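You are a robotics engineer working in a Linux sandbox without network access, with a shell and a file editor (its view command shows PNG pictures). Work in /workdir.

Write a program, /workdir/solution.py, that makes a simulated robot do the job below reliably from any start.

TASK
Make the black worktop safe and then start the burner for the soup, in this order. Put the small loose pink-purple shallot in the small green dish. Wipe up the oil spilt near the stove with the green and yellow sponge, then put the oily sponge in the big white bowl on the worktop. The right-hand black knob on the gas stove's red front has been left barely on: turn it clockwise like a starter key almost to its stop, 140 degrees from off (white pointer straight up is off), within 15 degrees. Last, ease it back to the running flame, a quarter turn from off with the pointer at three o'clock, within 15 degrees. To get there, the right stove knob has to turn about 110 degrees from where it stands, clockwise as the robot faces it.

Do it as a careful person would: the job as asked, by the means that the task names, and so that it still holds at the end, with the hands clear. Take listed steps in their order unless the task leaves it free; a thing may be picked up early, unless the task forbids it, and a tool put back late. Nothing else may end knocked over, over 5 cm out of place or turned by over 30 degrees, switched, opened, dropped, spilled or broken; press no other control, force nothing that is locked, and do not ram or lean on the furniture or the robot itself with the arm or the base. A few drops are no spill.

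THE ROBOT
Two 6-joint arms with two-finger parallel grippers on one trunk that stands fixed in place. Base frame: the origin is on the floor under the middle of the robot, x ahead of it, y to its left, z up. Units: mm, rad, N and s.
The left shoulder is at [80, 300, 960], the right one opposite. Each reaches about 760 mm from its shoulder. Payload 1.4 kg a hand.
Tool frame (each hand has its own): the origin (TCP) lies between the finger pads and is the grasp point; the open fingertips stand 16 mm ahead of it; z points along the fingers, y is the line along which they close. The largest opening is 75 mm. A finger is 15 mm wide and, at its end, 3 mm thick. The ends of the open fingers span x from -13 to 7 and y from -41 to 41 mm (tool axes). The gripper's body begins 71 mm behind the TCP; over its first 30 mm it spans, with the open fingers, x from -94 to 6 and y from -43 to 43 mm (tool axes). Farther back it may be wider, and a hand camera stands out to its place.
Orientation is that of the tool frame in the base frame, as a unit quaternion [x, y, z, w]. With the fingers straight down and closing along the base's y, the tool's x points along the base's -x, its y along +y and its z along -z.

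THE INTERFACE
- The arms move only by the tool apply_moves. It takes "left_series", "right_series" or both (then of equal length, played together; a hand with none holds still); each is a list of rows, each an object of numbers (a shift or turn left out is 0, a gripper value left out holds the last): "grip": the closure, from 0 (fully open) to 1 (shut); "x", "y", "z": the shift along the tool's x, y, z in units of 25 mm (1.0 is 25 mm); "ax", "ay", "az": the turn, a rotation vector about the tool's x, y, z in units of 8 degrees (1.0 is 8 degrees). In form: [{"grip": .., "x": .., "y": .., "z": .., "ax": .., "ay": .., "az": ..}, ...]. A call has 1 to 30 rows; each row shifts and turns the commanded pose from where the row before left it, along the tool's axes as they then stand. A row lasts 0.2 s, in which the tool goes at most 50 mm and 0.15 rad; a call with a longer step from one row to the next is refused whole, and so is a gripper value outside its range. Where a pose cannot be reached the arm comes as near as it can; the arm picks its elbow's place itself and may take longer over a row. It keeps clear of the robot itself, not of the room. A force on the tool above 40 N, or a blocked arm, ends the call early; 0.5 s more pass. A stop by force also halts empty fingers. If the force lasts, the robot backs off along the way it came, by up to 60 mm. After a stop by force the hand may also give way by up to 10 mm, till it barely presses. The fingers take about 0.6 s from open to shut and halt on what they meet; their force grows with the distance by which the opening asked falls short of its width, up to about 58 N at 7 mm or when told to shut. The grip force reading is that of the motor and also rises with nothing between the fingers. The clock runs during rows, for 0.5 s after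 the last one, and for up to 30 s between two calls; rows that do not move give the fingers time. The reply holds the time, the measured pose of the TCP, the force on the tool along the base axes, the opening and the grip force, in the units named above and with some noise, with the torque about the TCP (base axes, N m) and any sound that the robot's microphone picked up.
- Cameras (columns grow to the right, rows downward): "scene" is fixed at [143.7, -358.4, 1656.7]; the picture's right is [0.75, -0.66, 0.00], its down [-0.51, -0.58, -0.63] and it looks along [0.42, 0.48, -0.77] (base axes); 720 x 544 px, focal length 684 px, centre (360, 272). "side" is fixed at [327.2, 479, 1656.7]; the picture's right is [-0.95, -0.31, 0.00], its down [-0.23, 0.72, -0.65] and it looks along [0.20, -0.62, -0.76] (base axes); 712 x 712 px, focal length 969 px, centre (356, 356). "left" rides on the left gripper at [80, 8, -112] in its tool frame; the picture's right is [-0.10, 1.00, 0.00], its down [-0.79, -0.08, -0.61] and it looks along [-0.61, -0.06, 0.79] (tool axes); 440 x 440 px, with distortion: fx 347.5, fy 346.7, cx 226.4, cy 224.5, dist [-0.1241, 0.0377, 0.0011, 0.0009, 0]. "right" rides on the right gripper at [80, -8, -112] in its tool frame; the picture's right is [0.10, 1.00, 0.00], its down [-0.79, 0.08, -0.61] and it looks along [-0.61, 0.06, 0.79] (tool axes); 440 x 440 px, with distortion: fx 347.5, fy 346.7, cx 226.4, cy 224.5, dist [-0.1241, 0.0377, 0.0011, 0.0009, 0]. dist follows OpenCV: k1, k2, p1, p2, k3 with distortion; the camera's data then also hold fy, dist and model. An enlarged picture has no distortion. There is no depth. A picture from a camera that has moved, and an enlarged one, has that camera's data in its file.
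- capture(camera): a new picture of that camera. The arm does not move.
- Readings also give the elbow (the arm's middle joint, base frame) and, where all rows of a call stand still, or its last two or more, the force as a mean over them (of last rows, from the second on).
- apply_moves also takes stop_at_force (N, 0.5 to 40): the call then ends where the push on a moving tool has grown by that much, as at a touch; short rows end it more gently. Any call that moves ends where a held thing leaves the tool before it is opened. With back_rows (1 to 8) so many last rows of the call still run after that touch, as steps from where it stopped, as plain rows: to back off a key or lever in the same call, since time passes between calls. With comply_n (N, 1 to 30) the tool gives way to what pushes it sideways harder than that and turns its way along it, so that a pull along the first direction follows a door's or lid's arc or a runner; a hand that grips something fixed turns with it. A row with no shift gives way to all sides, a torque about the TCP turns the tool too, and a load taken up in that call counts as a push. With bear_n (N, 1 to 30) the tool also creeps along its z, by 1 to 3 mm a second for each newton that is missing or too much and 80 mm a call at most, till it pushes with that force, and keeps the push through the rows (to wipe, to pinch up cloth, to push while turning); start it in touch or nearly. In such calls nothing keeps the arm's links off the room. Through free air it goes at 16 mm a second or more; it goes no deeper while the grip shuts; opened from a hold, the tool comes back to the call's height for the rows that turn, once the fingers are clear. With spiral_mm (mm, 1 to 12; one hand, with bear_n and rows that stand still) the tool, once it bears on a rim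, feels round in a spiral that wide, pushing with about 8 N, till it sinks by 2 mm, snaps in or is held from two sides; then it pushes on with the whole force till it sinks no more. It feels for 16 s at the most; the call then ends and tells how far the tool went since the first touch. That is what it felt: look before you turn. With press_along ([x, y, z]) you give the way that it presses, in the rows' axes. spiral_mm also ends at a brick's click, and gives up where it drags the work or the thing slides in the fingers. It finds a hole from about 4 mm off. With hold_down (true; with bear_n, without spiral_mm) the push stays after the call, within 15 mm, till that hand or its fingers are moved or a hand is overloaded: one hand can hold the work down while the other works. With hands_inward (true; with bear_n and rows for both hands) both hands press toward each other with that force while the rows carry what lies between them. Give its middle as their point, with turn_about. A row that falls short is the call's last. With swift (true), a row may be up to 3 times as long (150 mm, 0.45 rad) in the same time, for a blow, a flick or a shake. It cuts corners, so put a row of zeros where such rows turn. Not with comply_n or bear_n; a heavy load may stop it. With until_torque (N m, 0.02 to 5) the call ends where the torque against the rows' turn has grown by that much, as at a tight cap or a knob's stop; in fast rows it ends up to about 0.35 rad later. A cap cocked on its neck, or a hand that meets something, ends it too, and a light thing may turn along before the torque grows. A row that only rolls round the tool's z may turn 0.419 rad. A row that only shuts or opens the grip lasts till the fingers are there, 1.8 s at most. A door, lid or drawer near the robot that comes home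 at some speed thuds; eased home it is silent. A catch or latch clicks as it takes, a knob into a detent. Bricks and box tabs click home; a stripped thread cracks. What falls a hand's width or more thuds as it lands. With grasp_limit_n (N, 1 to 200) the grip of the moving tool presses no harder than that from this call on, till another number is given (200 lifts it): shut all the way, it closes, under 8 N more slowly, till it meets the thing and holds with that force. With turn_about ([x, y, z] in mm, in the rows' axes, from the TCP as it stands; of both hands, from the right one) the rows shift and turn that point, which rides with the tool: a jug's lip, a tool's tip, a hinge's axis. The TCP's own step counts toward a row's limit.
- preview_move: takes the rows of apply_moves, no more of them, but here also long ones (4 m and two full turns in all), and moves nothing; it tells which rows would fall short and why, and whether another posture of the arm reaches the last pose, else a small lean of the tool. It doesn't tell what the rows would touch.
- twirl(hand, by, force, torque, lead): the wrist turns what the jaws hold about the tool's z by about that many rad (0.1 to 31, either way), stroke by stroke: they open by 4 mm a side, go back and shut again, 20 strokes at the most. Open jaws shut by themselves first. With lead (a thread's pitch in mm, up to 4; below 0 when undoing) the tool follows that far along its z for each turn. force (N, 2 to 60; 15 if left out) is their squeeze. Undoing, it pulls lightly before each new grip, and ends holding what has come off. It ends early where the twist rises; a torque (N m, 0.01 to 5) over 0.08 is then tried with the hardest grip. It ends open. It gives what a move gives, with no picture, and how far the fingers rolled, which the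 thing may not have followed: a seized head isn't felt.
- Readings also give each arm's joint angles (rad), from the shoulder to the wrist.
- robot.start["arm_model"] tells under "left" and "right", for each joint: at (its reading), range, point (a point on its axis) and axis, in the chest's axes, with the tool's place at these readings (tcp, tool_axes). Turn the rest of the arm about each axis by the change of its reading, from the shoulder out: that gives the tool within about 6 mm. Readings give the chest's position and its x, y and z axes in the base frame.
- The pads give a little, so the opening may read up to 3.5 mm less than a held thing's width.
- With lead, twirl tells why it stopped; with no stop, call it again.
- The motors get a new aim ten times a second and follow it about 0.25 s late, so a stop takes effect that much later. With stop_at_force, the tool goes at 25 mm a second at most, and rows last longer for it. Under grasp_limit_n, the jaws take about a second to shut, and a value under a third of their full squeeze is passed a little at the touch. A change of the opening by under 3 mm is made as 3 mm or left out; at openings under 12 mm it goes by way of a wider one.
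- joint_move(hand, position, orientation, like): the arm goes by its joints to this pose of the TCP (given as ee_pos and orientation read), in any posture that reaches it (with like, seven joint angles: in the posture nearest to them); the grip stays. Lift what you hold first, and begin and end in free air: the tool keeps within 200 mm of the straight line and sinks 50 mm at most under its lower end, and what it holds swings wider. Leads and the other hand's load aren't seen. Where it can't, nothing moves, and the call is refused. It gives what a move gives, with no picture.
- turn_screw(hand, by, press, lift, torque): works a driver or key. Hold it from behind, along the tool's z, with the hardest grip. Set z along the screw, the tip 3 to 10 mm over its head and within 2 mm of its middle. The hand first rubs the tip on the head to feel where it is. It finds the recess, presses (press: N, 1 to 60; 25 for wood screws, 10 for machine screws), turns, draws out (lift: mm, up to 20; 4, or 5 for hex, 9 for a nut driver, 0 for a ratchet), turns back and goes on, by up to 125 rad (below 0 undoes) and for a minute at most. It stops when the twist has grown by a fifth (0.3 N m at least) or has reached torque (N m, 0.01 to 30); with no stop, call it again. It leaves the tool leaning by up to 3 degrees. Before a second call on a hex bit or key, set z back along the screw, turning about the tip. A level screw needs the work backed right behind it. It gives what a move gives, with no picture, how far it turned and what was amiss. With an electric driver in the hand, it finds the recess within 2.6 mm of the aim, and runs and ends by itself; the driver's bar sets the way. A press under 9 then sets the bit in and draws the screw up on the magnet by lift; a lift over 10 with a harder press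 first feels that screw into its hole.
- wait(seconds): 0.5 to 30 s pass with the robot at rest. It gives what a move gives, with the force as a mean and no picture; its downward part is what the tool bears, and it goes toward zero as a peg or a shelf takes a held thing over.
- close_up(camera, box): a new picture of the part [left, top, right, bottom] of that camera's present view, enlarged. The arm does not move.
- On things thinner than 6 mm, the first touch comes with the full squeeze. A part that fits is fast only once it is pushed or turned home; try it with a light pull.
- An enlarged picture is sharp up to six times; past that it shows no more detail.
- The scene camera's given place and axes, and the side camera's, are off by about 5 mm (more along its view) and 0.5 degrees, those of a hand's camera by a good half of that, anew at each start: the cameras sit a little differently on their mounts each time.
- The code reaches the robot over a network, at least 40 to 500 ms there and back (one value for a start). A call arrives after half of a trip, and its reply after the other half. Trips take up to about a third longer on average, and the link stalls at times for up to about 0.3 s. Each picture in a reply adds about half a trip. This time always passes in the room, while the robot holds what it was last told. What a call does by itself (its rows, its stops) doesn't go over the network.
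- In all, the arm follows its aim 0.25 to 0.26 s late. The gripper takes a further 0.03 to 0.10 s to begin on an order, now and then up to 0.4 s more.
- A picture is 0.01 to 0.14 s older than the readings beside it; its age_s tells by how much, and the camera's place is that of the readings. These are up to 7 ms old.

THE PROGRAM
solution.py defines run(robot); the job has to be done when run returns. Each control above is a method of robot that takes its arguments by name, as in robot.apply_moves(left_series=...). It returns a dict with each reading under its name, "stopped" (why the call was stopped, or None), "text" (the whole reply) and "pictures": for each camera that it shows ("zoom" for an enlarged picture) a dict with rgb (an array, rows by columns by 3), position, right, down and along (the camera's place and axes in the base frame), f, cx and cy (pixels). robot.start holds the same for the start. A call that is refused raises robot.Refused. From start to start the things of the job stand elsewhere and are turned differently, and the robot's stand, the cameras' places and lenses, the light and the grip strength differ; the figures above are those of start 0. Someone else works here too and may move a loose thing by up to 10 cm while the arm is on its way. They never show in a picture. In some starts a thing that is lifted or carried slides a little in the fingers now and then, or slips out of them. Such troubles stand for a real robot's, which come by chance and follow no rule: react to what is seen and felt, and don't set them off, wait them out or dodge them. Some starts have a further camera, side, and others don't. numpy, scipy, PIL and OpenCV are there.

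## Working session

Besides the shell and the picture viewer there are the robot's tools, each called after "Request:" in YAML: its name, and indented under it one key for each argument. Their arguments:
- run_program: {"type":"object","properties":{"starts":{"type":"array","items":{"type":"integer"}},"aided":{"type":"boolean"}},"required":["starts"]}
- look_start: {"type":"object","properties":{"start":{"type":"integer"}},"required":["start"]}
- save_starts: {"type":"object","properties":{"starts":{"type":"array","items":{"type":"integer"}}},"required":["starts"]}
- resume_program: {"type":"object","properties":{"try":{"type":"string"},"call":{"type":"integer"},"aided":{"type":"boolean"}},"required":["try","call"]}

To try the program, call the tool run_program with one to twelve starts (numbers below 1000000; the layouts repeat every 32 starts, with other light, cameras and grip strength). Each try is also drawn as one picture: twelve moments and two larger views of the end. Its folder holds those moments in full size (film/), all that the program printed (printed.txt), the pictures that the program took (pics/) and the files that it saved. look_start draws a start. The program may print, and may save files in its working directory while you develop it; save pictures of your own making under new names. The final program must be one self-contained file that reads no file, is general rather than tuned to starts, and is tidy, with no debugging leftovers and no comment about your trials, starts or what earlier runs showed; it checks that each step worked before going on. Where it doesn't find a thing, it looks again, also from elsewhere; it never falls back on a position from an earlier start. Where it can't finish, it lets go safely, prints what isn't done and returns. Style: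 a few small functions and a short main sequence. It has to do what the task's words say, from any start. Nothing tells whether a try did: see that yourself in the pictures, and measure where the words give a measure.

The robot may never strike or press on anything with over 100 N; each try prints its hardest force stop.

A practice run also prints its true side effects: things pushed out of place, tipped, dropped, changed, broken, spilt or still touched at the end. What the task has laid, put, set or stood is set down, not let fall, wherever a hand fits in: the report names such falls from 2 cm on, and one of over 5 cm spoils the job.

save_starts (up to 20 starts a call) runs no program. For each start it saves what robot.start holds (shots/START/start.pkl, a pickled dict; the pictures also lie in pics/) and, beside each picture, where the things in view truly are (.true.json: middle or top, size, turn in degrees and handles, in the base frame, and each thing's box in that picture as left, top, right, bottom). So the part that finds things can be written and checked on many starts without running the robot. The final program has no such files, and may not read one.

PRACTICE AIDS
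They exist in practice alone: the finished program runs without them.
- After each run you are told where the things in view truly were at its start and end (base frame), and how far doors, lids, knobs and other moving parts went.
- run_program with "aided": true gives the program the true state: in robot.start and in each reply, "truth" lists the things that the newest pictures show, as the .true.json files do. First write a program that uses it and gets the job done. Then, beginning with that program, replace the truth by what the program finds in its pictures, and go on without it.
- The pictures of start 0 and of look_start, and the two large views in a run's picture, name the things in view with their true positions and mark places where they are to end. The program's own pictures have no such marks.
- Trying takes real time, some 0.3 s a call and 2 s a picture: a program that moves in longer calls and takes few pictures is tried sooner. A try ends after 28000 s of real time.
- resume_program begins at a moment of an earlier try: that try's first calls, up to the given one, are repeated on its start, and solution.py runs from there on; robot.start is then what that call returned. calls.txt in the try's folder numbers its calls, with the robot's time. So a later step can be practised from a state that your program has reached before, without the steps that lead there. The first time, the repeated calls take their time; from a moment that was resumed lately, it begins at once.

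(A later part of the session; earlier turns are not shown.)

View /workdir/dev/m1.png

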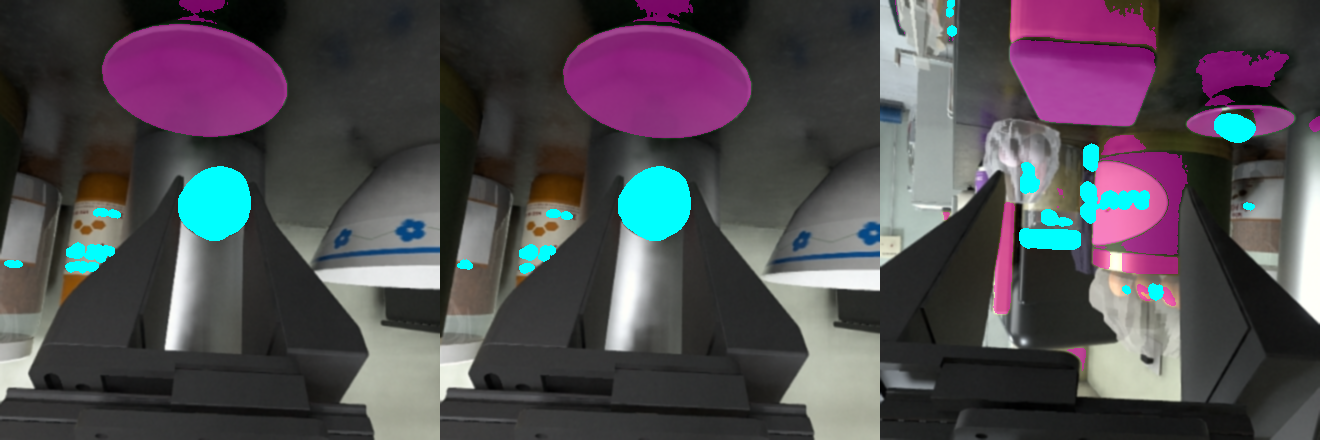

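```bash
cd /workdir; wc -l dev/p*.py; cat dev/p1_vision.py
```

```text
  436 dev/p1_vision.py
   93 dev/p1b_more.py
  146 dev/p2_hand.py
  462 dev/p3_steps.py
 1137 total
"""Shallot into the dish, oil wiped up, sponge into the bowl, burner started.

Lengths are in mm, angles in degrees, places in the base frame.  The arms read their own
poses a few degrees wrong, so a Kalman filter follows those errors together with the places
of the things that the hand cameras see, and the hands steer by the filtered values.
"""
from collections import namedtuple
from itertools import product
from types import SimpleNamespace

import cv2
import numpy as np
from scipy.linalg import block_diag
from scipy.ndimage import distance_transform_edt, map_coordinates
from scipy.optimize import least_squares
from scipy.spatial.transform import Rotation

WORKTOP = 820.0
OPEN = 75.0
UP = np.array([0.0, 0.0, 1.0])


class Trouble(Exception):
    """A step has gone wrong."""


# ---------------------------------------------------------------- geometry

def turn(vector):
    return Rotation.from_rotvec(np.radians(vector)).as_matrix()


def turn_between(start, end):
    """The rotation vector, in the axes of start, that takes it to end."""
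    return np.degrees(Rotation.from_matrix(start.T @ end).as_rotvec())


def lean(heading, tilt):
    """Tool axes with the fingers tilted from straight down toward a compass heading."""
    return turn([0, 0, heading]) @ turn([0, 180 - tilt, 0])


def level_axes(axes):
    """Upright axes whose x has the compass heading of a leaning tool's fingers."""
    return turn([0, 0, np.degrees(np.arctan2(axes[1, 2], axes[0, 2]))])


def rings(profile, count=32):
    """Points on a body of revolution about z, from its (radius, height) pairs."""
    a = np.linspace(0, 2 * np.pi, count, endpoint=False)
    return np.vstack([np.c_[r * np.cos(a), r * np.sin(a), np.full(count, z)] for r, z in profile])


def block(length, width, radius, heights):
    """Points on an upright block with rounded corners."""
    bends = rings([(radius, z) for z in heights], 24) @ turn([0, 0, 7.5])
    return bends + np.sign(bends) * [length / 2 - radius, width / 2 - radius, 0]


def corners(box):
    return np.array(list(product(*np.transpose(box))))


def outside(points, polygon):
    """How far 2D points lie outside the convex hull of a polygon (negative inside)."""
    hull = polygon[cv2.convexHull(polygon.astype(np.float32), returnPoints=False)[:, 0]]
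    normals = (np.roll(hull, -1, 0) - hull)[:, ::-1] * [1, -1]
    normals /= np.linalg.norm(normals, axis=1, keepdims=True) + 1e-9
    return (points @ normals.T - (hull * normals).sum(1)).max(1)


def fingers(opening):
    """Corner points of the two fingers, in the tool frame."""
    h = opening / 2
    one = np.array([[7, h, 16], [7, h + 3, 16], [-7, h, 15], [-7, h + 3, 15],
                    [7, h, -62], [7, h + 27, -62], [-62, h, -62], [-62, h + 27, -62]])
    return [one, one * [1, -1, 1]]


# ---------------------------------------------------------------- pictures

class View:
    """A hand camera's picture, undistorted and white-balanced, and where it was taken."""

    def __init__(self, side, picture, position, axes, opening, mount):
        self.side, self.tool = side, (position, axes)
        self.lens = np.array([[picture['f'], 0, picture['cx']],
                              [0, picture['fy'], picture['cy']], [0, 0, 1]])
        self.eye = (picture['position'] - position) @ axes + mount
        self.eye_axes = axes.T @ np.c_[picture['right'], picture['down'], picture['along']]
        rgb = cv2.undistort(picture['rgb'], self.lens, np.array(picture['dist'], float))
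        self.shape = rgb.shape[:2]
        body = corners([[-94, -70, -80], [8, 70, -64]])
        self.blind = np.any([self.fill(self.pixels(part), 4) for part in fingers(opening) + [body]], 0)
        self.blind[:3] = self.blind[-3:] = self.blind[:, :3] = self.blind[:, -3:] = True
        grey = np.median(rgb[self.fill(self.pixels(body), 0)], 0) + 1
        self.rgb = cv2.GaussianBlur((rgb * (grey.mean() / grey)).astype(np.float32), (0, 0), 0.8)

    def pixels(self, points):
        """Where points of the tool frame lie in the picture."""
        seen = (points - self.eye) @ self.eye_axes
        return seen[..., :2] / np.maximum(seen[..., 2:], 5.0) * self.lens.diagonal()[:2] + self.lens[:2, 2]

    def placed(self, error):
        """The tool's true position and axes, given the error of its reading."""
        return self.tool[0] + error[3:6], turn(error[:3]) @ self.tool[1]

    def project(self, points, error):
        position, axes = self.placed(error)
        return self.pixels((points - position) @ axes)

    def eye_at(self, error):
        position, axes = self.placed(error)
        return position + axes @ self.eye

    def rays(self, pixels, error):
        """The directions in which pixels look, at a length of 1 along the camera's axis."""
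        to_base = self.placed(error)[1] @ self.eye_axes @ np.linalg.inv(self.lens)
        return np.insert(pixels, 2, 1, axis=-1) @ to_base.T

    def on_level(self, pixel, height, error):
        """The point at this height that a pixel shows."""
        origin, direction = self.eye_at(error), self.rays(pixel, error)
        return origin + direction * (height - origin[2]) / min(direction[2], -1e-3)

    def fill(self, pixels, grow):
        mask = np.zeros(self.shape, np.uint8)
        hull = cv2.convexHull(np.clip(np.round(pixels), -9999, 9999).astype(np.int32))
        cv2.fillConvexPoly(mask, hull, 1)
        return widen(mask, grow)


def widen(mask, by):
    disc = cv2.getStructuringElement(cv2.MORPH_ELLIPSE, (2 * by + 1, 2 * by + 1))
    return cv2.dilate(mask.astype(np.uint8), disc) > 0


def find_mount(view):
    """How far the camera sits off its given place, from the open fingers' outline."""
    z, t = np.linspace(-22, 12, 14), np.linspace(3, 50, 16)
    edges = [np.c_[0.73 * z - 16.9, 0 * z + 37.5, z],
             np.c_[0 * t + 6.5, 40.1 + 0.043 * t + 0.0046 * t * t, 16 - t],
             np.array([[6.5, y, 13.5] for y in (38.2, 39.0, 39.8)])]
    edges += [edge * [1, -1, 1] for edge in edges]
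    along = np.vstack([np.gradient(view.pixels(edge), axis=0) for edge in edges])
    along /= np.linalg.norm(along, axis=1, keepdims=True)
    slopes = np.gradient(cv2.GaussianBlur(np.log(view.rgb.mean(2) + 10), (0, 0), 0.9))
    best = np.zeros(3)
    for step, count in ((1.0, 9), (0.3, 3)):
        offsets = best + step * np.array(list(product(range(-count, count + 1), repeat=3)))
        where = view.pixels(np.vstack(edges) - offsets[:, None]).T[::-1]
        down, right = (map_coordinates(slope, where, order=1).T for slope in slopes)
        contrast = np.sqrt(abs(down * along[:, 0] - right * along[:, 1])).sum(1)
        best = offsets[np.argmax(contrast - 0.02 * (offsets ** 2).sum(1))]
    return best


def strong(score, floor):
    """Where a colour score stands out, with the border at half of its local peak."""
    return score > np.maximum(floor, 0.5 * cv2.dilate(score, np.ones((7, 7))))


def closed(mask, size):
    return cv2.morphologyEx(mask.astype(np.uint8), cv2.MORPH_CLOSE, np.ones((size, size))) > 0


def blobs(mask, least):
    """The connected parts of a mask that have this many pixels, the largest first."""
    _, labels, stats, _ = cv2.connectedComponentsWithStats(mask.astype(np.uint8))
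    areas = stats[1:, cv2.CC_STAT_AREA]
    return [labels == i + 1 for i in np.argsort(-areas) if areas[i] >= least]


def pixels_of(mask):
    return np.argwhere(mask)[:, ::-1].astype(float)


def border_of(mask, hidden):
    """Up to 150 points on the border of a mask, but none where the view is cut off."""
    lines = cv2.findContours(mask.astype(np.uint8), cv2.RETR_EXTERNAL, cv2.CHAIN_APPROX_NONE)[0]
    points = np.vstack([line[:, 0] for line in lines])
    points = points[~widen(hidden, 2)[points[:, 1], points[:, 0]]]
    return points[::len(points) // 150 + 1].astype(float)


def pink(rgb):
    r, g, b = cv2.split(rgb)
    return strong(r - g, np.maximum(22, 0.15 * r)) & (abs(g - b) < 0.7 * (r - g))


def green(rgb):
    r, g, b = cv2.split(rgb)
    return strong(g - r, np.maximum(9, 0.12 * g)) & (g > b)


def yellow(rgb):
    r, g, b = cv2.split(rgb)
    return strong(np.minimum(r, g) - b, np.maximum(32, 0.2 * g)) & (r < 1.35 * g) & (g < 1.2 * r)


def white(rgb):
    return strong(rgb.min(2) - 40, 35) & (rgb.max(2) < 1.3 * rgb.min(2))


# ---------------------------------------------------------------- things on the worktop

# A thing's outline points (origin under its middle), its colours, the turns from which to
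# start fitting it, and by how many mm its true outline may differ from the points.
Shape = namedtuple('Shape', 'points colours turns slack')
SHAPES = {
    'shallot': Shape(rings([(15 * np.cos(a), 13 + 13 * np.sin(a))
                            for a in np.linspace(-1.4, 1.4, 11)], 20), [pink], [0], 1.5),
    'sponge': Shape(np.vstack([block(96, 66, 8, (1, 30)), block(93, 63, 7, (32,))]),
                    [green, yellow], range(0, 180, 30), 0.6),
    'dish': Shape(rings([(38, 22), (37, 19), (16, 1)]), [green], [0], 0.8),
    'bowl': Shape(rings([(90.5, 86.5), (79.5, 62.5), (68.5, 40), (34.5, 0.5)], 48), [white], [0], 2.0),
    'garlic': Shape(rings([(30, 2), (44, 20), (44, 42), (28, 66), (14, 80)]), [white], [0], 8.0),
}


def posed(name, place):
    """A thing's outline points at a place (x, y, z, turn)."""
    shape = SHAPES[name]
    return shape.points @ turn([0, 0, place[3] if len(shape.turns) > 1 else 0]).T + place[:3]


def coloured(view, name):
    """The pixels that have one of a thing's colours."""
    return np.any([colour(view.rgb) for colour in SHAPES[name].colours], 0)


def judge(view, mask, hidden, pixels):
    """What share of an outline is in view, and how well a mask fills it and ends there."""
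    inside = view.fill(pixels, 0)
    whole = cv2.contourArea(cv2.convexHull(pixels.astype(np.float32)))
    seen = inside & ~hidden
    inner = seen & widen(~inside, 5) & ~widen(~inside, 1)
    outer = widen(inside, 6) & ~widen(inside, 2) & ~hidden
    if min(inner.sum(), outer.sum()) < 30:
        return 0.0, 0.0
    return seen.sum() / whole, min(mask[seen].mean(), mask[inner].mean()) - mask[outer].mean()


def fit_outline(view, name, border, place, error):
    """Shift and turn a thing on the worktop till its outline lies on the border points."""
    def misfit(v):
        return outside(border, view.project(posed(name, place + np.insert(v, 2, 0)), error))
    change = np.zeros(3)
    for scale in (8, 2):
        change = least_squares(lambda v: np.r_[misfit(v), v / 100], change, loss='cauchy',
                               f_scale=scale, max_nfev=15).x
    return place + np.insert(change, 2, 0)


def best_fit(view, name, trials, hidden, error, share, match):
    """The best (place, border) from trials of (blob, first place) that is good enough."""
    best = None
    for blob, first in trials:
        border = border_of(blob, hidden)
        if len(border) >= 20:
            place = fit_outline(view, name, border, first, error)
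            pixels = view.project(posed(name, place), error)
            in_view, score = judge(view, blob, hidden, pixels)
            if in_view > share and score > match:
                near = abs(outside(border, pixels)) < 4 + 0.05 * np.ptp(pixels, axis=0).max()
                best, match = (place, border[near]), score
    return best


def locate(view, name, known, hidden, error):
    """A thing's (place, border), by its colours: where it was, or else in clear view anywhere."""
    shape, found, trials = SHAPES[name], None, []
    colours = [colour(view.rgb) for colour in shape.colours]
    parts = blobs(closed(np.any(colours, 0), 7) & ~hidden, 100)
    if known is not None:
        there = view.fill(view.project(posed(name, known), error), 0)
        found = best_fit(view, name, [(blob, known) for blob in parts if (blob & there).sum() > 50],
                         hidden, error, 0.45, 0.65)
    for blob in [] if found else parts:
        middle = view.on_level(pixels_of(blob).mean(0), WORKTOP + shape.points[:, 2].mean(), error)
        first = np.r_[middle[:2], WORKTOP, 0]
        size = view.fill(view.project(posed(name, first), error), 0).sum()
        if (440 < first[0] < 900 and abs(first[1]) < 500 and 0.5 < blob.sum() / (size + 1) < 2.5
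                and min(colour[blob].mean() for colour in colours) > 0.03):
            trials += [(blob, first + [0, 0, 0, angle]) for angle in shape.turns]
    return found or best_fit(view, name, trials, hidden, error, 0.8, 0.8 - 0.04 * shape.slack)


def edges_near(view, pixels, hidden, reach):
    """Points near an outline where it gets darker outward, and how many of 60 are in view."""
    hull = cv2.convexHull(pixels.astype(np.float32))[:, 0]
    hull = np.vstack([hull, hull[:1]])
    run = np.r_[0, np.cumsum(np.linalg.norm(np.diff(hull, axis=0), axis=1))]
    ring = np.transpose([np.interp(np.arange(60) * run[-1] / 60, run, side) for side in hull.T])
    outward = (ring - ring.mean(0)) / np.linalg.norm(ring - ring.mean(0), axis=1, keepdims=True)
    lines = ring[:, None] + np.arange(-reach - 1, reach + 2)[:, None] * outward[:, None]
    light = np.where(hidden, np.nan, np.log(view.rgb.mean(2) + 30))
    light = cv2.remap(light, lines.astype(np.float32), None, cv2.INTER_LINEAR, borderValue=np.nan)
    steps = np.nan_to_num(light[:, :-2] - light[:, 2:])
    shown = ~np.isnan(light[:, reach - 2:reach + 5]).any(1)
    return lines[np.arange(60), steps.argmax(1) + 1][shown & (steps.max(1) > 0.05)], shown.sum()


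def trace(view, name, known, hidden, error):
    """The same by its edges, for a white thing that may stand before other pale things."""
    def outline(place):
        return view.project(posed(name, place), error)
    points, pale = SHAPES[name].points - 50 * UP, white(view.rgb) & ~hidden
    grid = np.mgrid[520:900:15, -400:200:15, WORKTOP + 50:WORKTOP + 51].reshape(3, -1).T
    inner, outer = (map_coordinates(pale * 1.0, view.project(
        grid[:, None] + scale * points[::3], error).T[::-1], order=0).mean(0) for scale in (0.8, 1.4))
    trials = [(grid[i] - 50 * UP, 45) for i in np.argsort(0.8 * outer - inner)[:3] if inner[i] > 0.55]
    for place, least in ([] if known is None else [(known[:3], 30)]) + trials:
        for reach in (12, 8, 4, 3):
            border, shown = edges_near(view, outline(place), hidden, reach)
            if len(border) < 0.6 * least:
                break
            place = place + least_squares(lambda v: np.r_[outside(border, outline(place + v)), v / 30],
                                          np.zeros(3), loss='cauchy', f_scale=2, max_nfev=8).x
        else:
            border = border[abs(outside(border, outline(place))) < 2.5]
            inside = view.fill(outline(place), 0) & ~hidden
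            if (shown >= least and len(border) > 0.75 * shown and pale[inside].mean() > 0.75
                    and abs(place[2] - WORKTOP) < 40):
                return fit_outline(view, name, border, np.r_[place[:2], WORKTOP, 0], error), border
    return None


class Belief:
    """Kalman filter over the hands' pose errors (turn, shift) and the places of things."""

    SPREAD = np.array([3.5, 3.5, 3.5, 6.0, 6.0, 6.0])

    def __init__(self):
        self.mean, self.cov, self.slots = np.zeros(0), np.zeros((0, 0)), {}
        self.tools, self.taken = {}, set()
        for side in ('left', 'right'):
            self.guess(side, np.zeros(6), self.SPREAD)

    def __contains__(self, name):
        return name in self.slots

    def __getitem__(self, name):
        return self.mean[self.slots[name]] if name in self else None

    def forget(self, name):
        self.slots.pop(name, None)

    def guess(self, name, value, spread):
        """Forget all about a thing but a rough place."""
        self.slots[name] = len(self.mean) + np.arange(len(value))
        self.mean = np.r_[self.mean, value]
        self.cov = block_diag(self.cov, np.diag(np.square(spread)))

    def drift(self, view):
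        """Let a hand's pose error grow less certain with the change of its posture."""
        (position, axes), slot = self.tools.get(view.side, view.tool), self.slots[view.side]
        way = np.linalg.norm(view.tool[0] - position)
        angle = np.linalg.norm(turn_between(axes, view.tool[1]))
        change = np.repeat([0.2 + 0.002 * way + 0.015 * angle, 1 + 0.012 * way + 0.04 * angle], 3)
        kept = np.ones(len(self.mean))
        kept[slot] = np.exp(-0.5 * (change / self.SPREAD) ** 2)
        self.mean, self.cov = self.mean * kept, self.cov * np.outer(kept, kept)
        self.cov[slot, slot] += (1 - kept[slot] ** 2) * self.SPREAD ** 2
        self.tools[view.side] = view.tool

    def update(self, side, name, misfit, start, limit=np.inf):
        """Take in a measurement, misfit(error, place), unless it is too surprising."""
        slot = np.r_[self.slots[side], self.slots[name]]
        mean, cov = self.mean[slot], self.cov[np.ix_(slot, slot)]
        root = np.linalg.cholesky(cov)

        def residuals(v):
            state = mean + root @ v
            return np.r_[misfit(state[:6], state[6:]), v]
        fit = least_squares(residuals, np.linalg.solve(root, np.r_[mean[:6], start] - mean),
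                            max_nfev=30)
        if 2 * fit.cost - np.sum(misfit(mean[:6], start) ** 2) > limit:
            return False
        gain = self.cov[:, slot] @ np.linalg.inv(cov)
        narrowed = root @ np.linalg.inv(fit.jac.T @ fit.jac) @ root.T
        self.mean += gain @ root @ fit.x
        self.cov += gain @ (narrowed - cov) @ gain.T
        return True

    def observe(self, side, name, misfit, start, spread):
        """Take in a sighting; a thing that has been moved starts afresh."""
        if name not in self or not self.update(side, name, misfit, start, limit=25):
            self.guess(name, start, spread)
            self.update(side, name, misfit, start)


def outline_misfit(view, border, points, slack, error):
    """Outline errors as about a dozen independent measurements that outliers cannot sway."""
    noise = 0.5 + slack * view.lens[0, 0] / np.linalg.norm(points[0] - view.eye_at(error))
    misfit = (outside(border, view.project(points, error)) + 0.5) / noise
    return np.sign(misfit) * np.sqrt(np.log1p(misfit ** 2 / 4) * 48 / len(misfit))


def sight(belief, view, name, hidden):
    """Update the belief with one thing in a view.  Returns whether it was seen.

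    From low down, a thing runs into its reflection, so that only its absence can be told.
    """
    known, error, shape = belief[name], belief[view.side], SHAPES[name]
    high = view.eye_at(error)[2] > WORKTOP + 20 + 1.4 * shape.points[:, 2].max()
    found = high and (trace if name == 'bowl' else locate)(view, name, known, hidden, error)
    if not found:
        if known is not None and (high or white not in shape.colours):
            pixels = view.project(posed(name, known), error)
            there, mask = view.fill(pixels, 0) & ~hidden, coloured(view, name)
            if judge(view, mask, hidden, pixels)[0] > 0.6 and mask[there].mean() < 0.4:
                belief.forget(name)
        return False
    place, border = found
    if known is not None:
        place[3] = known[3] + (place[3] - known[3] + 90) % 180 - 90

    def misfit(error, where):
        return outline_misfit(view, border, posed(name, where), shape.slack, error)
    belief.observe(view.side, name, misfit, place, (60, 60, 0.3, 30))
    return True


def sight_all(belief, view):
    """Update the belief with the things not taken off the worktop.  Returns those seen."""
    def covered_by(name):
        return name in belief and view.fill(view.project(posed(name, belief[name]), belief[view.side]), 3)
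    seen, hidden = [], view.blind
    for name in SHAPES:
        if name in belief.taken:
            hidden = hidden | widen(coloured(view, name), 3)
        elif sight(belief, view, name, hidden | (name == 'sponge' and covered_by('dish'))):
            seen.append(name)
        hidden = hidden | covered_by(name)
    return seen
```

```bash
cd /workdir; cat dev/p1b_more.py dev/p2_hand.py
```

```text
# ---------------------------------------------------------------- the knob

KNOB = np.vstack([rings([(21, -3), (21, 0)], 48), block(40, 12, 3, (0, 14))])
STRIPE = np.array([[5.2, 0, 15], [19, 0, 15]])


def on_panel(points, place):
    """Points of the knob at a place (x, y, z of its disc's face, pointer's angle from off)."""
    return points[:, ::-1] * [-1, 1, 1] @ turn([place[3], 0, 0]).T + place[:3]


def stripe_in(view, region):
    """The two ends of the largest white streak in a region, or None."""
    light = view.rgb.min(2) * region
    found = blobs(light > (light.max() + np.median(light[region])) / 2, 12) if region.any() else []
    if not found:
        return None
    points = pixels_of(found[0])
    middle = points.mean(0)
    spread, axes = np.linalg.eigh(np.cov(points.T))
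    along = (points - middle) @ axes[:, 1]
    return middle + np.outer([along.min(), along.max()], axes[:, 1]) if spread[1] > 4 * spread[0] else None


def knobs_in(view):
    """Each black knob on a red front, as (mask, ends of its stripe, inner end first)."""
    r, g, b = cv2.split(view.rgb)
    red = strong(r - g, np.maximum(8, 0.08 * r)) & (g < b + 0.4 * (r - g)) & ~view.blind
    knobs = []
    for front in blobs(red, 1500):
        inside = view.fill(pixels_of(front), 0) & ~view.blind
        black = inside & ~red & (r < 1.15 * np.median(r[front]))
        for blob in blobs(widen(~widen(~closed(black, 3), 3), 3), 300):
            whole = view.fill(pixels_of(blob), 0)
            stripe = stripe_in(view, ~widen(~whole, 1))
            if stripe is not None and blob.sum() > 0.7 * whole.sum():
                order = np.argsort(np.linalg.norm(stripe - pixels_of(whole).mean(0), axis=1))
                knobs.append((whole, stripe[order]))
    return knobs


def sight_knob(belief, view):
    """Update the belief with the right-most knob in a view.  Returns whether one was seen."""
    error, known, seen = belief[view.side], belief['knob'], []
    for mask, stripe in knobs_in(view):
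        distance = 21 * view.lens[0, 0] / np.sqrt(mask.sum() / np.pi)
        middle = view.eye_at(error) + distance * view.rays(pixels_of(mask).mean(0), error)
        place, border = np.r_[middle, pointer_angle(view, stripe, error)], border_of(mask, view.blind)
        if len(border) < 30:
            continue

        def misfit(error, where, border=border, stripe=stripe):
            ends = view.project(on_panel(STRIPE, where), error) - stripe
            return np.r_[outline_misfit(view, border, on_panel(KNOB, where), 0.4, error),
                         ends.ravel() / 1.5]
        fit = least_squares(lambda where: misfit(error, where), place, max_nfev=30)
        if fit.cost < 15 and (known is None or np.linalg.norm(fit.x[:3] - known[:3]) < 60):
            seen.append((fit.x, misfit))
    if seen:
        place, misfit = min(seen, key=lambda found: found[0][1])
        belief.observe(view.side, 'knob', misfit, place, (60, 60, 60, 30))
    return bool(seen)


def pointer_angle(view, stripe, error):
    """The pointer's angle, clockwise from straight up, from the ends of its stripe."""
    inner, outer = (ray / ray[0] for ray in view.rays(stripe, error))
    return np.degrees(np.arctan2(inner[1] - outer[1], outer[2] - inner[2]))


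# ---------------------------------------------------------------- the oil

CELLS = np.mgrid[440:760:2, -300:240:2, WORKTOP:WORKTOP + 1].transpose(1, 2, 3, 0)[:, :, 0]


def oil_map(view, things, error):
    """How much yellower each cell is than its wide and its close surroundings; nan if unseen."""
    hidden = view.blind | widen(coloured(view, 'sponge'), 4)
    for name, points in things.items():
        if name == 'sponge':
            points = points * [1, 1, -1] + 2 * WORKTOP * UP
        hidden = hidden | view.fill(view.project(points, error), 8)
    r, g, b = cv2.split(cv2.GaussianBlur(view.rgb, (0, 0), 1.2))
    score = np.minimum(r, g) - b
    score[widen(hidden | (view.rgb.max(2) > 130), 4)] = np.nan
    where = view.project(CELLS, error).astype(np.float32)
    score = cv2.remap(score, where, None, cv2.INTER_LINEAR, borderValue=np.nan)
    nearest = distance_transform_edt(np.isnan(score), return_indices=True)[1]
    levels = np.clip(np.nan_to_num(score[tuple(nearest)]) * 5 + 100, 0, 255).astype(np.uint8)
    wide, close = (score - (cv2.medianBlur(levels, size) - 100.0) / 5 for size in (61, 21))
    return wide, np.minimum(wide, close)


# ---------------------------------------------------------------- the hands

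# A held thing: its name, its place and axes in the tool frame, and the pose it was taken in.
Load = namedtuple('Load', 'name origin axes home')
BODY = np.array([[[-94, -48, -101], [8, 48, -71]], [[-115, -38, -200], [0, 38, -101]],
                 [[0, -22, -128], [97, 22, -96]]])
STILL = {'x': 0.0}


def hand_boxes(opening):
    """Boxes (low corner, high corner) in the tool frame that enclose the hand."""
    h, ends = opening / 2, [16, 2, -10, -20, -29, -37, -45, -53, -71]
    finger = np.array([[[0.73 * z - 15, h, z], [7, h + min(27, 3.5 + 0.005 * (16 - z) ** 2), tip]]
                       for tip, z in zip(ends, ends[1:])])
    return np.vstack([np.sort(finger * [1, -1, 1], 1), finger, BODY])


def gap(points, boxes):
    """The least distance between some points and some boxes; below 0 inside."""
    beyond = np.maximum(boxes[:, 0] - points[:, None], points[:, None] - boxes[:, 1])
    distances = np.linalg.norm(np.maximum(beyond, 0), axis=2) + np.minimum(beyond.max(2), 0)
    return distances.min(initial=np.inf)


def between(start, end, share):
    """The pose part of the way from one pose to another."""
    spin = turn_between(start[1], end[1])
    return start[0] + share * (end[0] - start[0]), start[1] @ turn(share * spin)


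class Hand:
    """One arm with its camera.  Poses given to it and by it are believed true poses."""

    def __init__(self, robot, side, belief):
        self.robot, self.side, self.belief, self.reply = robot, side, belief, robot.start
        self.load, self.other, self.mount = None, None, np.zeros(3)
        self.mount = find_mount(self.view_in(robot.start))
        self.pillar = np.array(robot.start['arm_model'][side]['point'][1]) - [20, 0, 0]
        self.pillar += robot.start['chest position']

    def reading(self, name):
        return np.array(self.reply[f'{self.side}_{name}'], float)

    @property
    def opening(self):
        return float(self.reading('grip_width'))

    @property
    def error(self):
        return self.belief[self.side]

    def read_pose(self):
        return self.reading('ee_pos'), Rotation.from_quat(self.reading('orientation')).as_matrix()

    def pose(self):
        position, axes = self.read_pose()
        return position + self.error[3:], turn(self.error[:3]) @ axes

    def as_read(self, position, axes):
        return position - self.error[3:], turn(-self.error[:3]) @ axes

    def heading(self, position):
        """The compass direction from the shoulder to a place."""
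        return np.degrees(np.arctan2(*(position[:2] - self.pillar[:2])[::-1]))

    def reach(self, position, axes):
        """How far a pose lies inside the arm's limits, in mm or degrees; below 0 outside."""
        position, axes = self.as_read(position, axes)
        wrist = position + axes @ [-44, 0, -166.3]
        plane = turn([0, 0, self.heading(wrist)])
        (out, _, up), (x, y, z) = (wrist - self.pillar) @ plane, axes.T @ plane
        pitch = np.arctan2(z[0], z[2]) % (2 * np.pi)
        hinge = np.array([np.cos(pitch), 0, -np.sin(pitch)])
        out, up = out - 20 - 74 * np.sin(pitch), up - 74 * np.cos(pitch)
        span = np.hypot(out, up)
        bend = np.arccos(min(1, (span ** 2 + 252.3 ** 2 - 264 ** 2) / (2 * span * 252.3)))
        joints = (pitch - np.arctan2(out, up) - bend - 0.2403, np.arcsin(z[1]),
                  np.arctan2(hinge @ y, hinge @ x))
        return min(512 - span, *(np.array([88, 88, 118]) - abs(np.degrees(joints))))

    def view_in(self, reply):
        picture = reply['pictures'][self.side]
        return View(self.side, picture, *self.read_pose(), self.opening, self.mount)

    def look(self):
        """A new picture, blind where the other hand is."""
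        view = self.view_in(self.robot.capture(camera=self.side))
        self.belief.drift(view)
        position, axes = self.other.pose()
        for part in fingers(self.other.opening) + [corners(box) for box in BODY]:
            view.blind |= view.fill(view.project(part @ axes.T + position, self.error), 8)
        return view

    def play(self, rows, **options):
        """Run rows, and make sure that they ran to their end and the load is still there."""
        for first in range(0, len(rows), 30):
            series = {f'{self.side}_series': rows[first:first + 30]}
            self.reply = self.robot.apply_moves(**series, **options)
            if self.load and (self.opening < 8 or 'left the' in (self.reply['stopped'] or '')):
                name, self.load = self.load.name, None
                self.belief.taken.discard(name)
                raise Trouble(f'the {name} has slipped out of the fingers')
            if self.reply['stopped']:
                raise Trouble(f"the {self.side} arm was stopped: {self.reply['stopped']}")

    def follow(self, poses, pace, rest=2):
        """Go through poses in straight lines, at this many mm a row, and rest for some rows."""
        rows, (position, axes) = [], self.read_pose()
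        for pose in poses:
            aim, aim_axes = self.as_read(*pose)
            way, spin = aim - position, turn_between(axes, aim_axes)
            count = 1 + int(max(np.linalg.norm(way), 4 * np.linalg.norm(spin)) / pace)
            for _ in range(count):
                step = np.r_[way @ axes / 25, spin / 8] / count
                rows.append(dict(zip(('x', 'y', 'z', 'ax', 'ay', 'az'), step.tolist())))
                axes = axes @ turn(spin / count)
            position = aim
        self.play(rows + [STILL] * rest)

    def move(self, position, axes, within=6.0, pace=25.0):
        """Go to a pose and make up for the joints' give, but yield to what is in the way."""
        owed = np.zeros(3)
        for done in range(5):
            now, now_axes = self.pose()
            off = np.linalg.norm(turn_between(now_axes, axes))
            if np.linalg.norm(position - now) < within and off < 0.5 + within / 2:
                return
            if done:
                owed += position - now
                if np.linalg.norm(self.reading('ft_force')) > 24:
                    self.follow([(now - owed, axes)], 12)
                    raise Trouble(f'the {self.side} hand has met something')
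            if done < 4:
                self.follow([(position, axes)], pace)

    def rise(self, height):
        position, axes = self.pose()
        if position[2] < height:
            self.move(np.r_[position[:2], height], axes, pace=12)

    def grip(self, opening, force=200):
        """Set the opening, or shut on a thing with this force.  Returns the opening."""
        self.play([{'grip': max(0.0, 1 - opening / OPEN)}] + [STILL] * 3, grasp_limit_n=force)
        return self.opening
```

```bash
cd /workdir; cat dev/p3_steps.py
```

```text
# ---------------------------------------------------------------- looking and reaching

SPOTS = [np.array([x, y, WORKTOP]) for x, y in
         ((600, -240), (690, -70), (570, -100), (570, -330), (740, -200), (600, 40))]


def things(belief, but=None):
    """The outline points of the things known to stand on the worktop."""
    return {name: posed(name, belief[name]) for name in SHAPES if name in belief and name != but}


def obstacles(belief, but=None):
    """Points on the outlines of those things, and on the sponge's long edges."""
    edges = [np.linspace(points, np.roll(points, 1, 0), 6 if name == 'sponge' else 1)
             for name, points in things(belief, but).items()]
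    return np.vstack([np.zeros((0, 3))] + [edge.reshape(-1, 3) for edge in edges])


def best_pose(hand, options, opening, but=None, enough=14, run_up=0):
    """Of options (position, axes, cost), the best, and if it is both in reach and clear."""
    points, boxes, rated = obstacles(hand.belief, but), hand_boxes(opening), []
    for position, axes, cost in options:
        behind = position - run_up * level_axes(axes)[:, 0]
        reach = min(hand.reach(place, axes) for place in (position, behind + 30 * UP))
        room = position[2] + (BODY * axes[2]).min(1).sum(1).min() - WORKTOP + 6
        if reach > -15:
            way = np.linspace(position, behind, 3 if run_up else 1)
            room = min(room, *(gap((points - place) @ axes, boxes) for place in way))
        merit = 3 * min(reach, 8) + 0.7 * min(reach, 25) - 1000 * (reach <= -15)
        merit += 3 * min(room, enough) - cost if room > 0 else position[2] - WORKTOP - 400
        rated.append((merit, position, axes, reach > 2 and room > 5))
    return max(rated, key=lambda option: option[0])[1:]


def travel(hand, position, axes, within=10.0):
    """Go to a pose by the lowest way on which hand and load clear the things on the worktop."""
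    def room(position, axes):
        local = (points - position) @ axes
        least = gap(local, hand_boxes(hand.opening))
        if hand.load:
            outline = SHAPES[hand.load.name].points
            box = np.array([[outline.min(0), outline.max(0)]])
            least = min(least, gap((local - hand.load.origin) @ hand.load.axes, box))
        return least
    points, start = obstacles(hand.belief), hand.pose()
    if np.linalg.norm(position[:2] - start[0][:2]) < 56:
        return hand.move(position, axes, within, pace=8)
    line = [between(start, (position, axes), share) for share in np.linspace(0, 1, 9)]
    for height in range(875, 965, 10):
        way = [(np.r_[place[:2], max(place[2], height)], turned) for place, turned in line]
        if min(room(*pose) for pose in way[1:-1]) > 15:
            break
    hand.rise(height - 6)
    if min(start[0][2], position[2]) < height:
        hand.follow(way[2::2], 25)
    return hand.move(position, axes, within, pace=20)


def park(hand):
    travel(hand, np.array([400, 250 if hand.side == 'left' else -250, 980.0]), lean(0, 15), 30)


def look_at(hand, point, distance, swing=0):
    """Take in a view with a point in the part that the fingers leave free, and what it shows."""
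    options = []
    for tilt in range(15, 61, 5):
        axes = lean(hand.heading(point) + swing, tilt)
        eye = point - distance * axes @ [-0.33, 0, 0.94]
        options.append((eye - axes @ [80, 0, -112], axes, abs(tilt - 22) / 2))
    travel(hand, *best_pose(hand, options, hand.opening)[:2], within=15)
    view = hand.look()
    return view, sight_all(hand.belief, view)


def find(hand, name, near=None):
    """See a thing where it last was, or else look for it all round.  Returns the view."""
    if near is None:
        near = hand.belief[name][:3] if name in hand.belief else SPOTS[name == 'bowl']
    height = SHAPES[name].points[:, 2].mean()
    spots = [near] + sorted(SPOTS, key=lambda spot: np.linalg.norm(spot - near))
    for distance, swing in ((250, 0), (190, 20)):
        for spot in spots:
            view, seen = look_at(hand, spot + height * UP, distance + 4.5 * height, swing)
            if name in seen:
                return view
    raise Trouble(f'the {name} is nowhere to be seen')


def close_in(hand, name, plan, stages, watcher=None):
    """Come to a planned pose at a thing in stages, each with a look; start over if it moved.

    A stage is how far back from that pose and how far above it to stop, and how exactly.
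    """
    def staged(place, back, up):
        spin = turn([0, 0, place[3] - first[3]])
        offset = level_axes(axes) @ [-back, 0, up]
        return place[:3] + spin @ (position + offset - first[:3]), spin @ axes

    def reached(back, up, within):
        for _ in range(2):
            aimed = belief[name]
            travel(hand, *staged(aimed, back, up), within)
            if name not in sight_all(belief, watcher.look()) and up == stages[0][1]:
                belief.forget(name)
            shift = np.linalg.norm((belief[name] - aimed) * [1, 1, 1, 0.7]) if name in belief else 99
            if not within < shift < 15:
                break
        return shift < 15
    belief, watcher, near = hand.belief, watcher or hand, None
    for _ in range(5):
        if name not in belief:
            find(watcher, name, near)
        first, (position, axes) = belief[name], plan(hand)
        if all(reached(*stage) for stage in stages):
            return
        near = first[:3]
        hand.rise(position[2] + stages[0][1])
        travel(hand, *staged(first, *stages[0][:2]))
    raise Trouble(f'the {name} does not stay in its place')


def take(hand, name, force, widths):
    """Shut the fingers on a thing and lift it off the worktop."""
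    (position, axes), place = hand.pose(), hand.belief[name]
    if not widths[0] < hand.grip(0, force) < widths[1]:
        raise Trouble(f'the fingers have missed the {name}')
    origin = (place[:3] - position) @ axes * [1, 0, 1]
    hand.load = Load(name, origin, axes.T @ level_axes(axes), (position, axes))
    hand.belief.forget(name)
    hand.belief.taken.add(name)
    hand.rise(position[2] + 35)


def let_go(hand, opening, height):
    """Open the fingers just enough and draw them out, up to a height."""
    hand.load = None
    hand.grip(opening)
    position, axes = hand.pose()
    hand.move(position + 25 * UP - 15 * axes[:, 2], axes, pace=8)
    hand.rise(height)
    hand.grip(OPEN)


def lies_in(hand, name, vessel):
    """Whether a thing's colours show inside a vessel's rim."""
    hand.belief.taken.add(name)
    view = find(hand, vessel)
    place, (radius, _, height) = hand.belief[vessel], SHAPES[vessel].points.max(0)
    inside = view.fill(view.project(rings([(0.8 * radius, 0.8 * height)]) + place[:3], hand.error), 0)
    whole = view.fill(view.project(posed(name, place), hand.error), 0)
    if (coloured(view, name) & inside & ~view.blind).sum() < 0.25 * whole.sum():
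        hand.belief.taken.remove(name)
    return name in hand.belief.taken


# ---------------------------------------------------------------- the shallot

def plan_shallot_grasp(hand):
    place, options = hand.belief['shallot'][:3], []
    for swing, tilt in product(range(-40, 41, 10), range(20, 51, 5)):
        axes = lean(hand.heading(place) + swing, tilt)
        tip = -(axes @ [7, 0, 16])[2] + 3
        position = place + 13 * UP + axes[:, 2] * (tip - 13) / axes[2, 2]
        options.append((position, axes, 0.2 * abs(swing) + 0.3 * abs(tilt - 30)))
    return best_pose(hand, options, 56, but='shallot')[:2]


def plan_shallot_release(hand):
    place, options = hand.belief['dish'][:3], []
    middle = hand.load.origin + hand.load.axes @ (13 * UP)
    for swing, tilt, height, ahead in product(range(-40, 31, 10), range(30, 66, 5), (30, 35), (0, -5)):
        axes = lean(hand.heading(place) + swing, tilt)
        options.append((place + level_axes(axes) @ [ahead, 0, height] - axes @ middle, axes,
                        0.15 * abs(swing) + 0.2 * tilt + height - 0.4 * ahead))
    return best_pose(hand, options, 40, but='dish')[:2]


def put_shallot_in_dish(job):
    hand = job.right
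    if not hand.load:
        for spot in SPOTS[:2]:
            look_at(hand, spot, 400)
        if 'shallot' not in hand.belief or job.shallot_moved:
            if lies_in(hand, 'shallot', 'dish'):
                return
        if 'dish' not in hand.belief:
            find(hand, 'dish')
        hand.grip(56)
        close_in(hand, 'shallot', plan_shallot_grasp, [(0, 70, 6), (0, 30, 3), (0, 0, 2.5)])
        job.shallot_moved = True
        take(hand, 'shallot', 15, (18, 38))
    close_in(hand, 'dish', plan_shallot_release, [(0, 40, 4), (0, 15, 3), (0, 0, 2.5)])
    let_go(hand, 40, 900)
    if not lies_in(hand, 'shallot', 'dish'):
        raise Trouble('the shallot is not in the dish')


# ---------------------------------------------------------------- the sponge

def sponge_grasp(hand):
    """The best pose for taking the sponge by its long sides, and whether it is a safe one."""
    place, options = hand.belief['sponge'], []
    for flip, tilt in product((0, 180), (45, 50)):
        heading = (place[3] + flip + 180) % 360 - 180
        options.append((place[:3] + turn([0, 0, heading]) @ [-20, 0, 23], lean(heading, tilt),
                        50 - tilt + 0.05 * abs(heading)))
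    return best_pose(hand, options, OPEN, but='sponge', run_up=46)


def straighten_sponge(hand):
    """Press the fingertips on the sponge and twist it to point away from the shoulder."""
    def twist():
        place = hand.belief['sponge']
        return np.clip((hand.heading(place) - place[3] + 90) % 180 - 90, -70, 70)

    def pressing(swing):
        place = hand.belief['sponge'][:3]
        axes = lean(hand.heading(place) + swing, 35)
        return place + 23 * UP - axes @ [3, 0, 16], axes
    hand.grip(48)
    close_in(hand, 'sponge', lambda _: pressing(-twist() / 2), [(30, 70, 6), (0, 35, 4)])
    angle, place = twist(), hand.belief['sponge']
    hand.follow([pressing(-angle / 2)], 6)
    hand.follow([pressing(swing) for swing in np.linspace(-angle / 2, angle / 2, 8)[1:]], 16)
    hand.belief.guess('sponge', place + [0, 0, 0, angle], (15, 15, 0.3, 20))
    hand.rise(900)


def take_sponge(hand):
    """Slide the fingers on from the sponge's end, since a finger on its edge would tip it."""
    for _ in range(2):
        find(hand, 'sponge')
        if sponge_grasp(hand)[2]:
            break
        straighten_sponge(hand)
    hand.grip(OPEN)
    close_in(hand, 'sponge', lambda _: sponge_grasp(hand)[:2],
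             [(50, 75, 6), (46, 43, 3), (46, 11, 2), (0, 0, 3)])
    take(hand, 'sponge', 18, (12, 64))


def see_oil(hand, point, swings):
    """The oil maps' mean over some views of a point, masked where none of them shows a cell."""
    maps = []
    for swing in swings:
        view, _ = look_at(hand, point, 300, swing)
        maps.append(oil_map(view, things(hand.belief), hand.error))
    return np.ma.masked_invalid(maps).mean(0)


def find_oil(hand):
    """The cells that the puddle covers."""
    for y in (0, -110, 90, -200):
        point = np.array([585, y, WORKTOP])
        for swings in ((0,), (-5, 25)):
            puddles = blobs(closed(see_oil(hand, point, swings)[0].filled(0) > 2.3, 3), 350)
            if not puddles:
                break
            point = CELLS[puddles[0]].mean(0)
        else:
            return puddles[0]
    raise Trouble('the oil is nowhere to be seen')


def oil_left(hand, puddle):
    """The cells at a wiped puddle that still show oil, or that cannot be seen to be clean."""
    wide, close = see_oil(hand, CELLS[puddle].mean(0), (0, 20))
    if (wide.filled(np.inf)[puddle] > 2.3).mean() > 0.4:
        return puddle
    return np.any([np.zeros_like(puddle)] + blobs((close.filled(0) > 2) & widen(puddle, 10), 8), 0)


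def rub(hand, aim):
    """Slide the pressed hand to above a point, making up for how far the soft arm lags."""
    for _ in range(3):
        position, axes = hand.pose()
        if np.linalg.norm(aim[:2] - position[:2]) < 8:
            break
        hand.follow([(np.r_[aim[:2], position[2]], axes)], 13, rest=0)


def wipe(hand, oil):
    """Rub the held sponge to and fro over some cells."""
    load, middle = hand.load, CELLS[oil].mean(0)
    options = [(middle + turn([0, 0, heading]) @ ([20, 50, 0] - load.origin @ load.axes),
                turn([0, 0, heading]) @ load.axes.T, heading) for heading in range(15, 41, 5)]
    axes = best_pose(hand, options, hand.opening)[1]
    level = axes @ load.axes
    low, high = np.percentile((CELLS[oil] - middle) @ level[:, :2], (0.5, 99.5), 0)
    near, right = np.minimum(low + [22, -2], (-18, -30))
    far, left = np.maximum(high - [28, -8], (5, 30))

    def over(ahead, across, height=0):
        return middle + level @ [ahead, across, height] - axes @ load.origin
    travel(hand, over(near, right, 38), axes)
    hand.move(over(near, right, 10), axes, within=5, pace=8)
    hand.play([STILL] * 11, bear_n=6, press_along=(-UP @ hand.read_pose()[1]).tolist())
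    for ahead, across in product((near, (near + far) / 2, far), (left, right)):
        rub(hand, over(ahead, across))
    position, axes = hand.pose()
    hand.follow([(position + level @ [0, 20, 45], axes)], 10)
    hand.rise(880)


def wipe_up_oil(job):
    park(job.left)
    if job.oil is None:
        job.oil = job.to_wipe = find_oil(job.right)
    if not job.right.load:
        take_sponge(job.right)
    wipe(job.right, job.to_wipe)
    job.wipes += 1
    travel(job.right, job.right.load.home[0] + 40 * UP, job.right.pose()[1])
    rest = oil_left(job.left, job.oil)
    if rest.sum() > 0.01 * (job.wipes - 1) * job.oil.sum():
        job.to_wipe = job.oil | rest
        raise Trouble('some oil is left')


def plan_sponge_release(hand):
    place, options = hand.belief['bowl'][:3], []
    for swing, tilt, height, ahead in product((0, -12, 12), range(50, 71, 3), range(35, 66, 3),
                                              range(-21, 15, 7)):
        axes = lean(hand.heading(place) + swing, tilt)
        position = place + level_axes(axes) @ [ahead, 0, height] - axes @ hand.load.origin
        options.append((position, axes, 2 * height + 0.3 * (tilt + abs(ahead)) + 0.2 * abs(swing)))
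    return best_pose(hand, options, 68, enough=4)[:2]


def put_sponge_in_bowl(job):
    hand = job.right
    if not hand.load:
        park(job.left)
        if lies_in(hand, 'sponge', 'bowl'):
            return
        take_sponge(hand)
    find(job.left, 'bowl')
    close_in(hand, 'bowl', plan_sponge_release, [(150, 60, 8), (0, 62, 5), (0, 0, 3)], job.left)
    let_go(hand, 68, 950)
    park(job.left)
    if not lies_in(hand, 'sponge', 'bowl'):
        raise Trouble('the sponge is not in the bowl')


# ---------------------------------------------------------------- the burner

def find_knob(hand):
    for x, y, heading in ((470, 200, -5), (440, 130, -10), (440, 270, 0), (400, 200, -5)):
        hand.move(np.array([x, y, 960.0]), lean(heading, 50), within=12)
        if sight_knob(hand.belief, hand.look()):
            return
    raise Trouble('the knob is nowhere to be seen')


def take_knob(hand):
    """Take the knob's bar by its ends, with the camera under the hand."""
    hand.grip(62)
    for back, up, within in ((110, 20, 6), (50, 0, 3), (15, 0, 2), (0, 0, 2)):
        place = hand.belief['knob']
        hand.move(place[:3] + [-12 - back, 0, up], turn([place[3] - 92, 0, 0]) @ lean(0, 68),
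                  within, pace=25 if back > 40 else 6)
        if back:
            sight_knob(hand.belief, hand.look())
    if not 36 < hand.grip(0, 40) < 48:
        raise Trouble('the fingers have missed the knob')


def read_pointer(hand):
    """The angle of the knob between the fingers."""
    view = hand.look()
    bar = view.fill(view.pixels(corners([[-10, -24, -4], [8, 24, -4]])), 0)
    stripe = stripe_in(view, bar & ~view.blind)
    if stripe is None:
        raise Trouble("the knob's pointer is not to be seen")
    return (pointer_angle(view, stripe, hand.error) + 15) % 180 - 15


def turn_knob(hand, aim, pace):
    for _ in range(4):
        missing = aim - read_pointer(hand)
        if abs(missing) < 5:
            return
        position, axes = hand.pose()
        hand.follow([(position, turn([missing, 0, 0]) @ axes)], pace)
    raise Trouble(f'the knob does not turn to {aim} degrees')


def leave_knob(hand):
    position, axes = hand.pose()
    if 'knob' in hand.belief and np.linalg.norm(position - hand.belief['knob'][:3]) < 60:
        hand.grip(62)
        hand.move(position - [60, 0, 0], axes, pace=12)


def start_burner(job):
    hand = job.left
    park(job.right)
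    find_knob(hand)
    take_knob(hand)
    if not job.lit:
        turn_knob(hand, 139, 20)
        job.lit = True
    turn_knob(hand, 91, 12)
    leave_knob(hand)
    if not sight_knob(hand.belief, hand.look()):
        find_knob(hand)
    if abs(hand.belief['knob'][3] - 91) > 10:
        raise Trouble('the knob is not at the running flame')


# ---------------------------------------------------------------- the job

def recover(job):
    """Get the hands up and clear of the things, and open if they are empty."""
    leave_knob(job.left)
    if not job.right.load and job.right.opening < 50:
        job.right.grip(56)
    job.right.rise(880 if job.right.load else 920)


def persist(step, job):
    for tries_left in range(5, -1, -1):
        try:
            return step(job)
        except Trouble as trouble:
            if not tries_left:
                raise
            print(f'Trying again, as {trouble}.')
            recover(job)


def stand_down(job):
    """Put back what is still held, and take the hands away from the worktop."""
    recover(job)
    park(job.left)
    if job.right.load:
        position, axes = job.right.load.home
        travel(job.right, position + 35 * UP, axes)
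        job.right.move(position + 3 * UP, axes, within=3, pace=6)
        let_go(job.right, OPEN, 920)
    park(job.right)


def run(robot):
    belief = Belief()
    left, right = Hand(robot, 'left', belief), Hand(robot, 'right', belief)
    left.other, right.other = right, left
    job = SimpleNamespace(left=left, right=right, shallot_moved=False, oil=None, wipes=0, lit=False)
    steps = [put_shallot_in_dish, wipe_up_oil, put_sponge_in_bowl, start_burner]
    try:
        while steps:
            persist(steps[0], job)
            steps.pop(0)
    except (Trouble, robot.Refused) as trouble:
        undone = ', '.join(step.__name__.replace('_', ' ') for step in steps)
        print(f'Stopped, as {trouble}.  Not done: {undone}.')
    try:
        persist(stand_down, job)
    except (Trouble, robot.Refused) as trouble:
        print(f'The hands are not clear, as {trouble}.')
```

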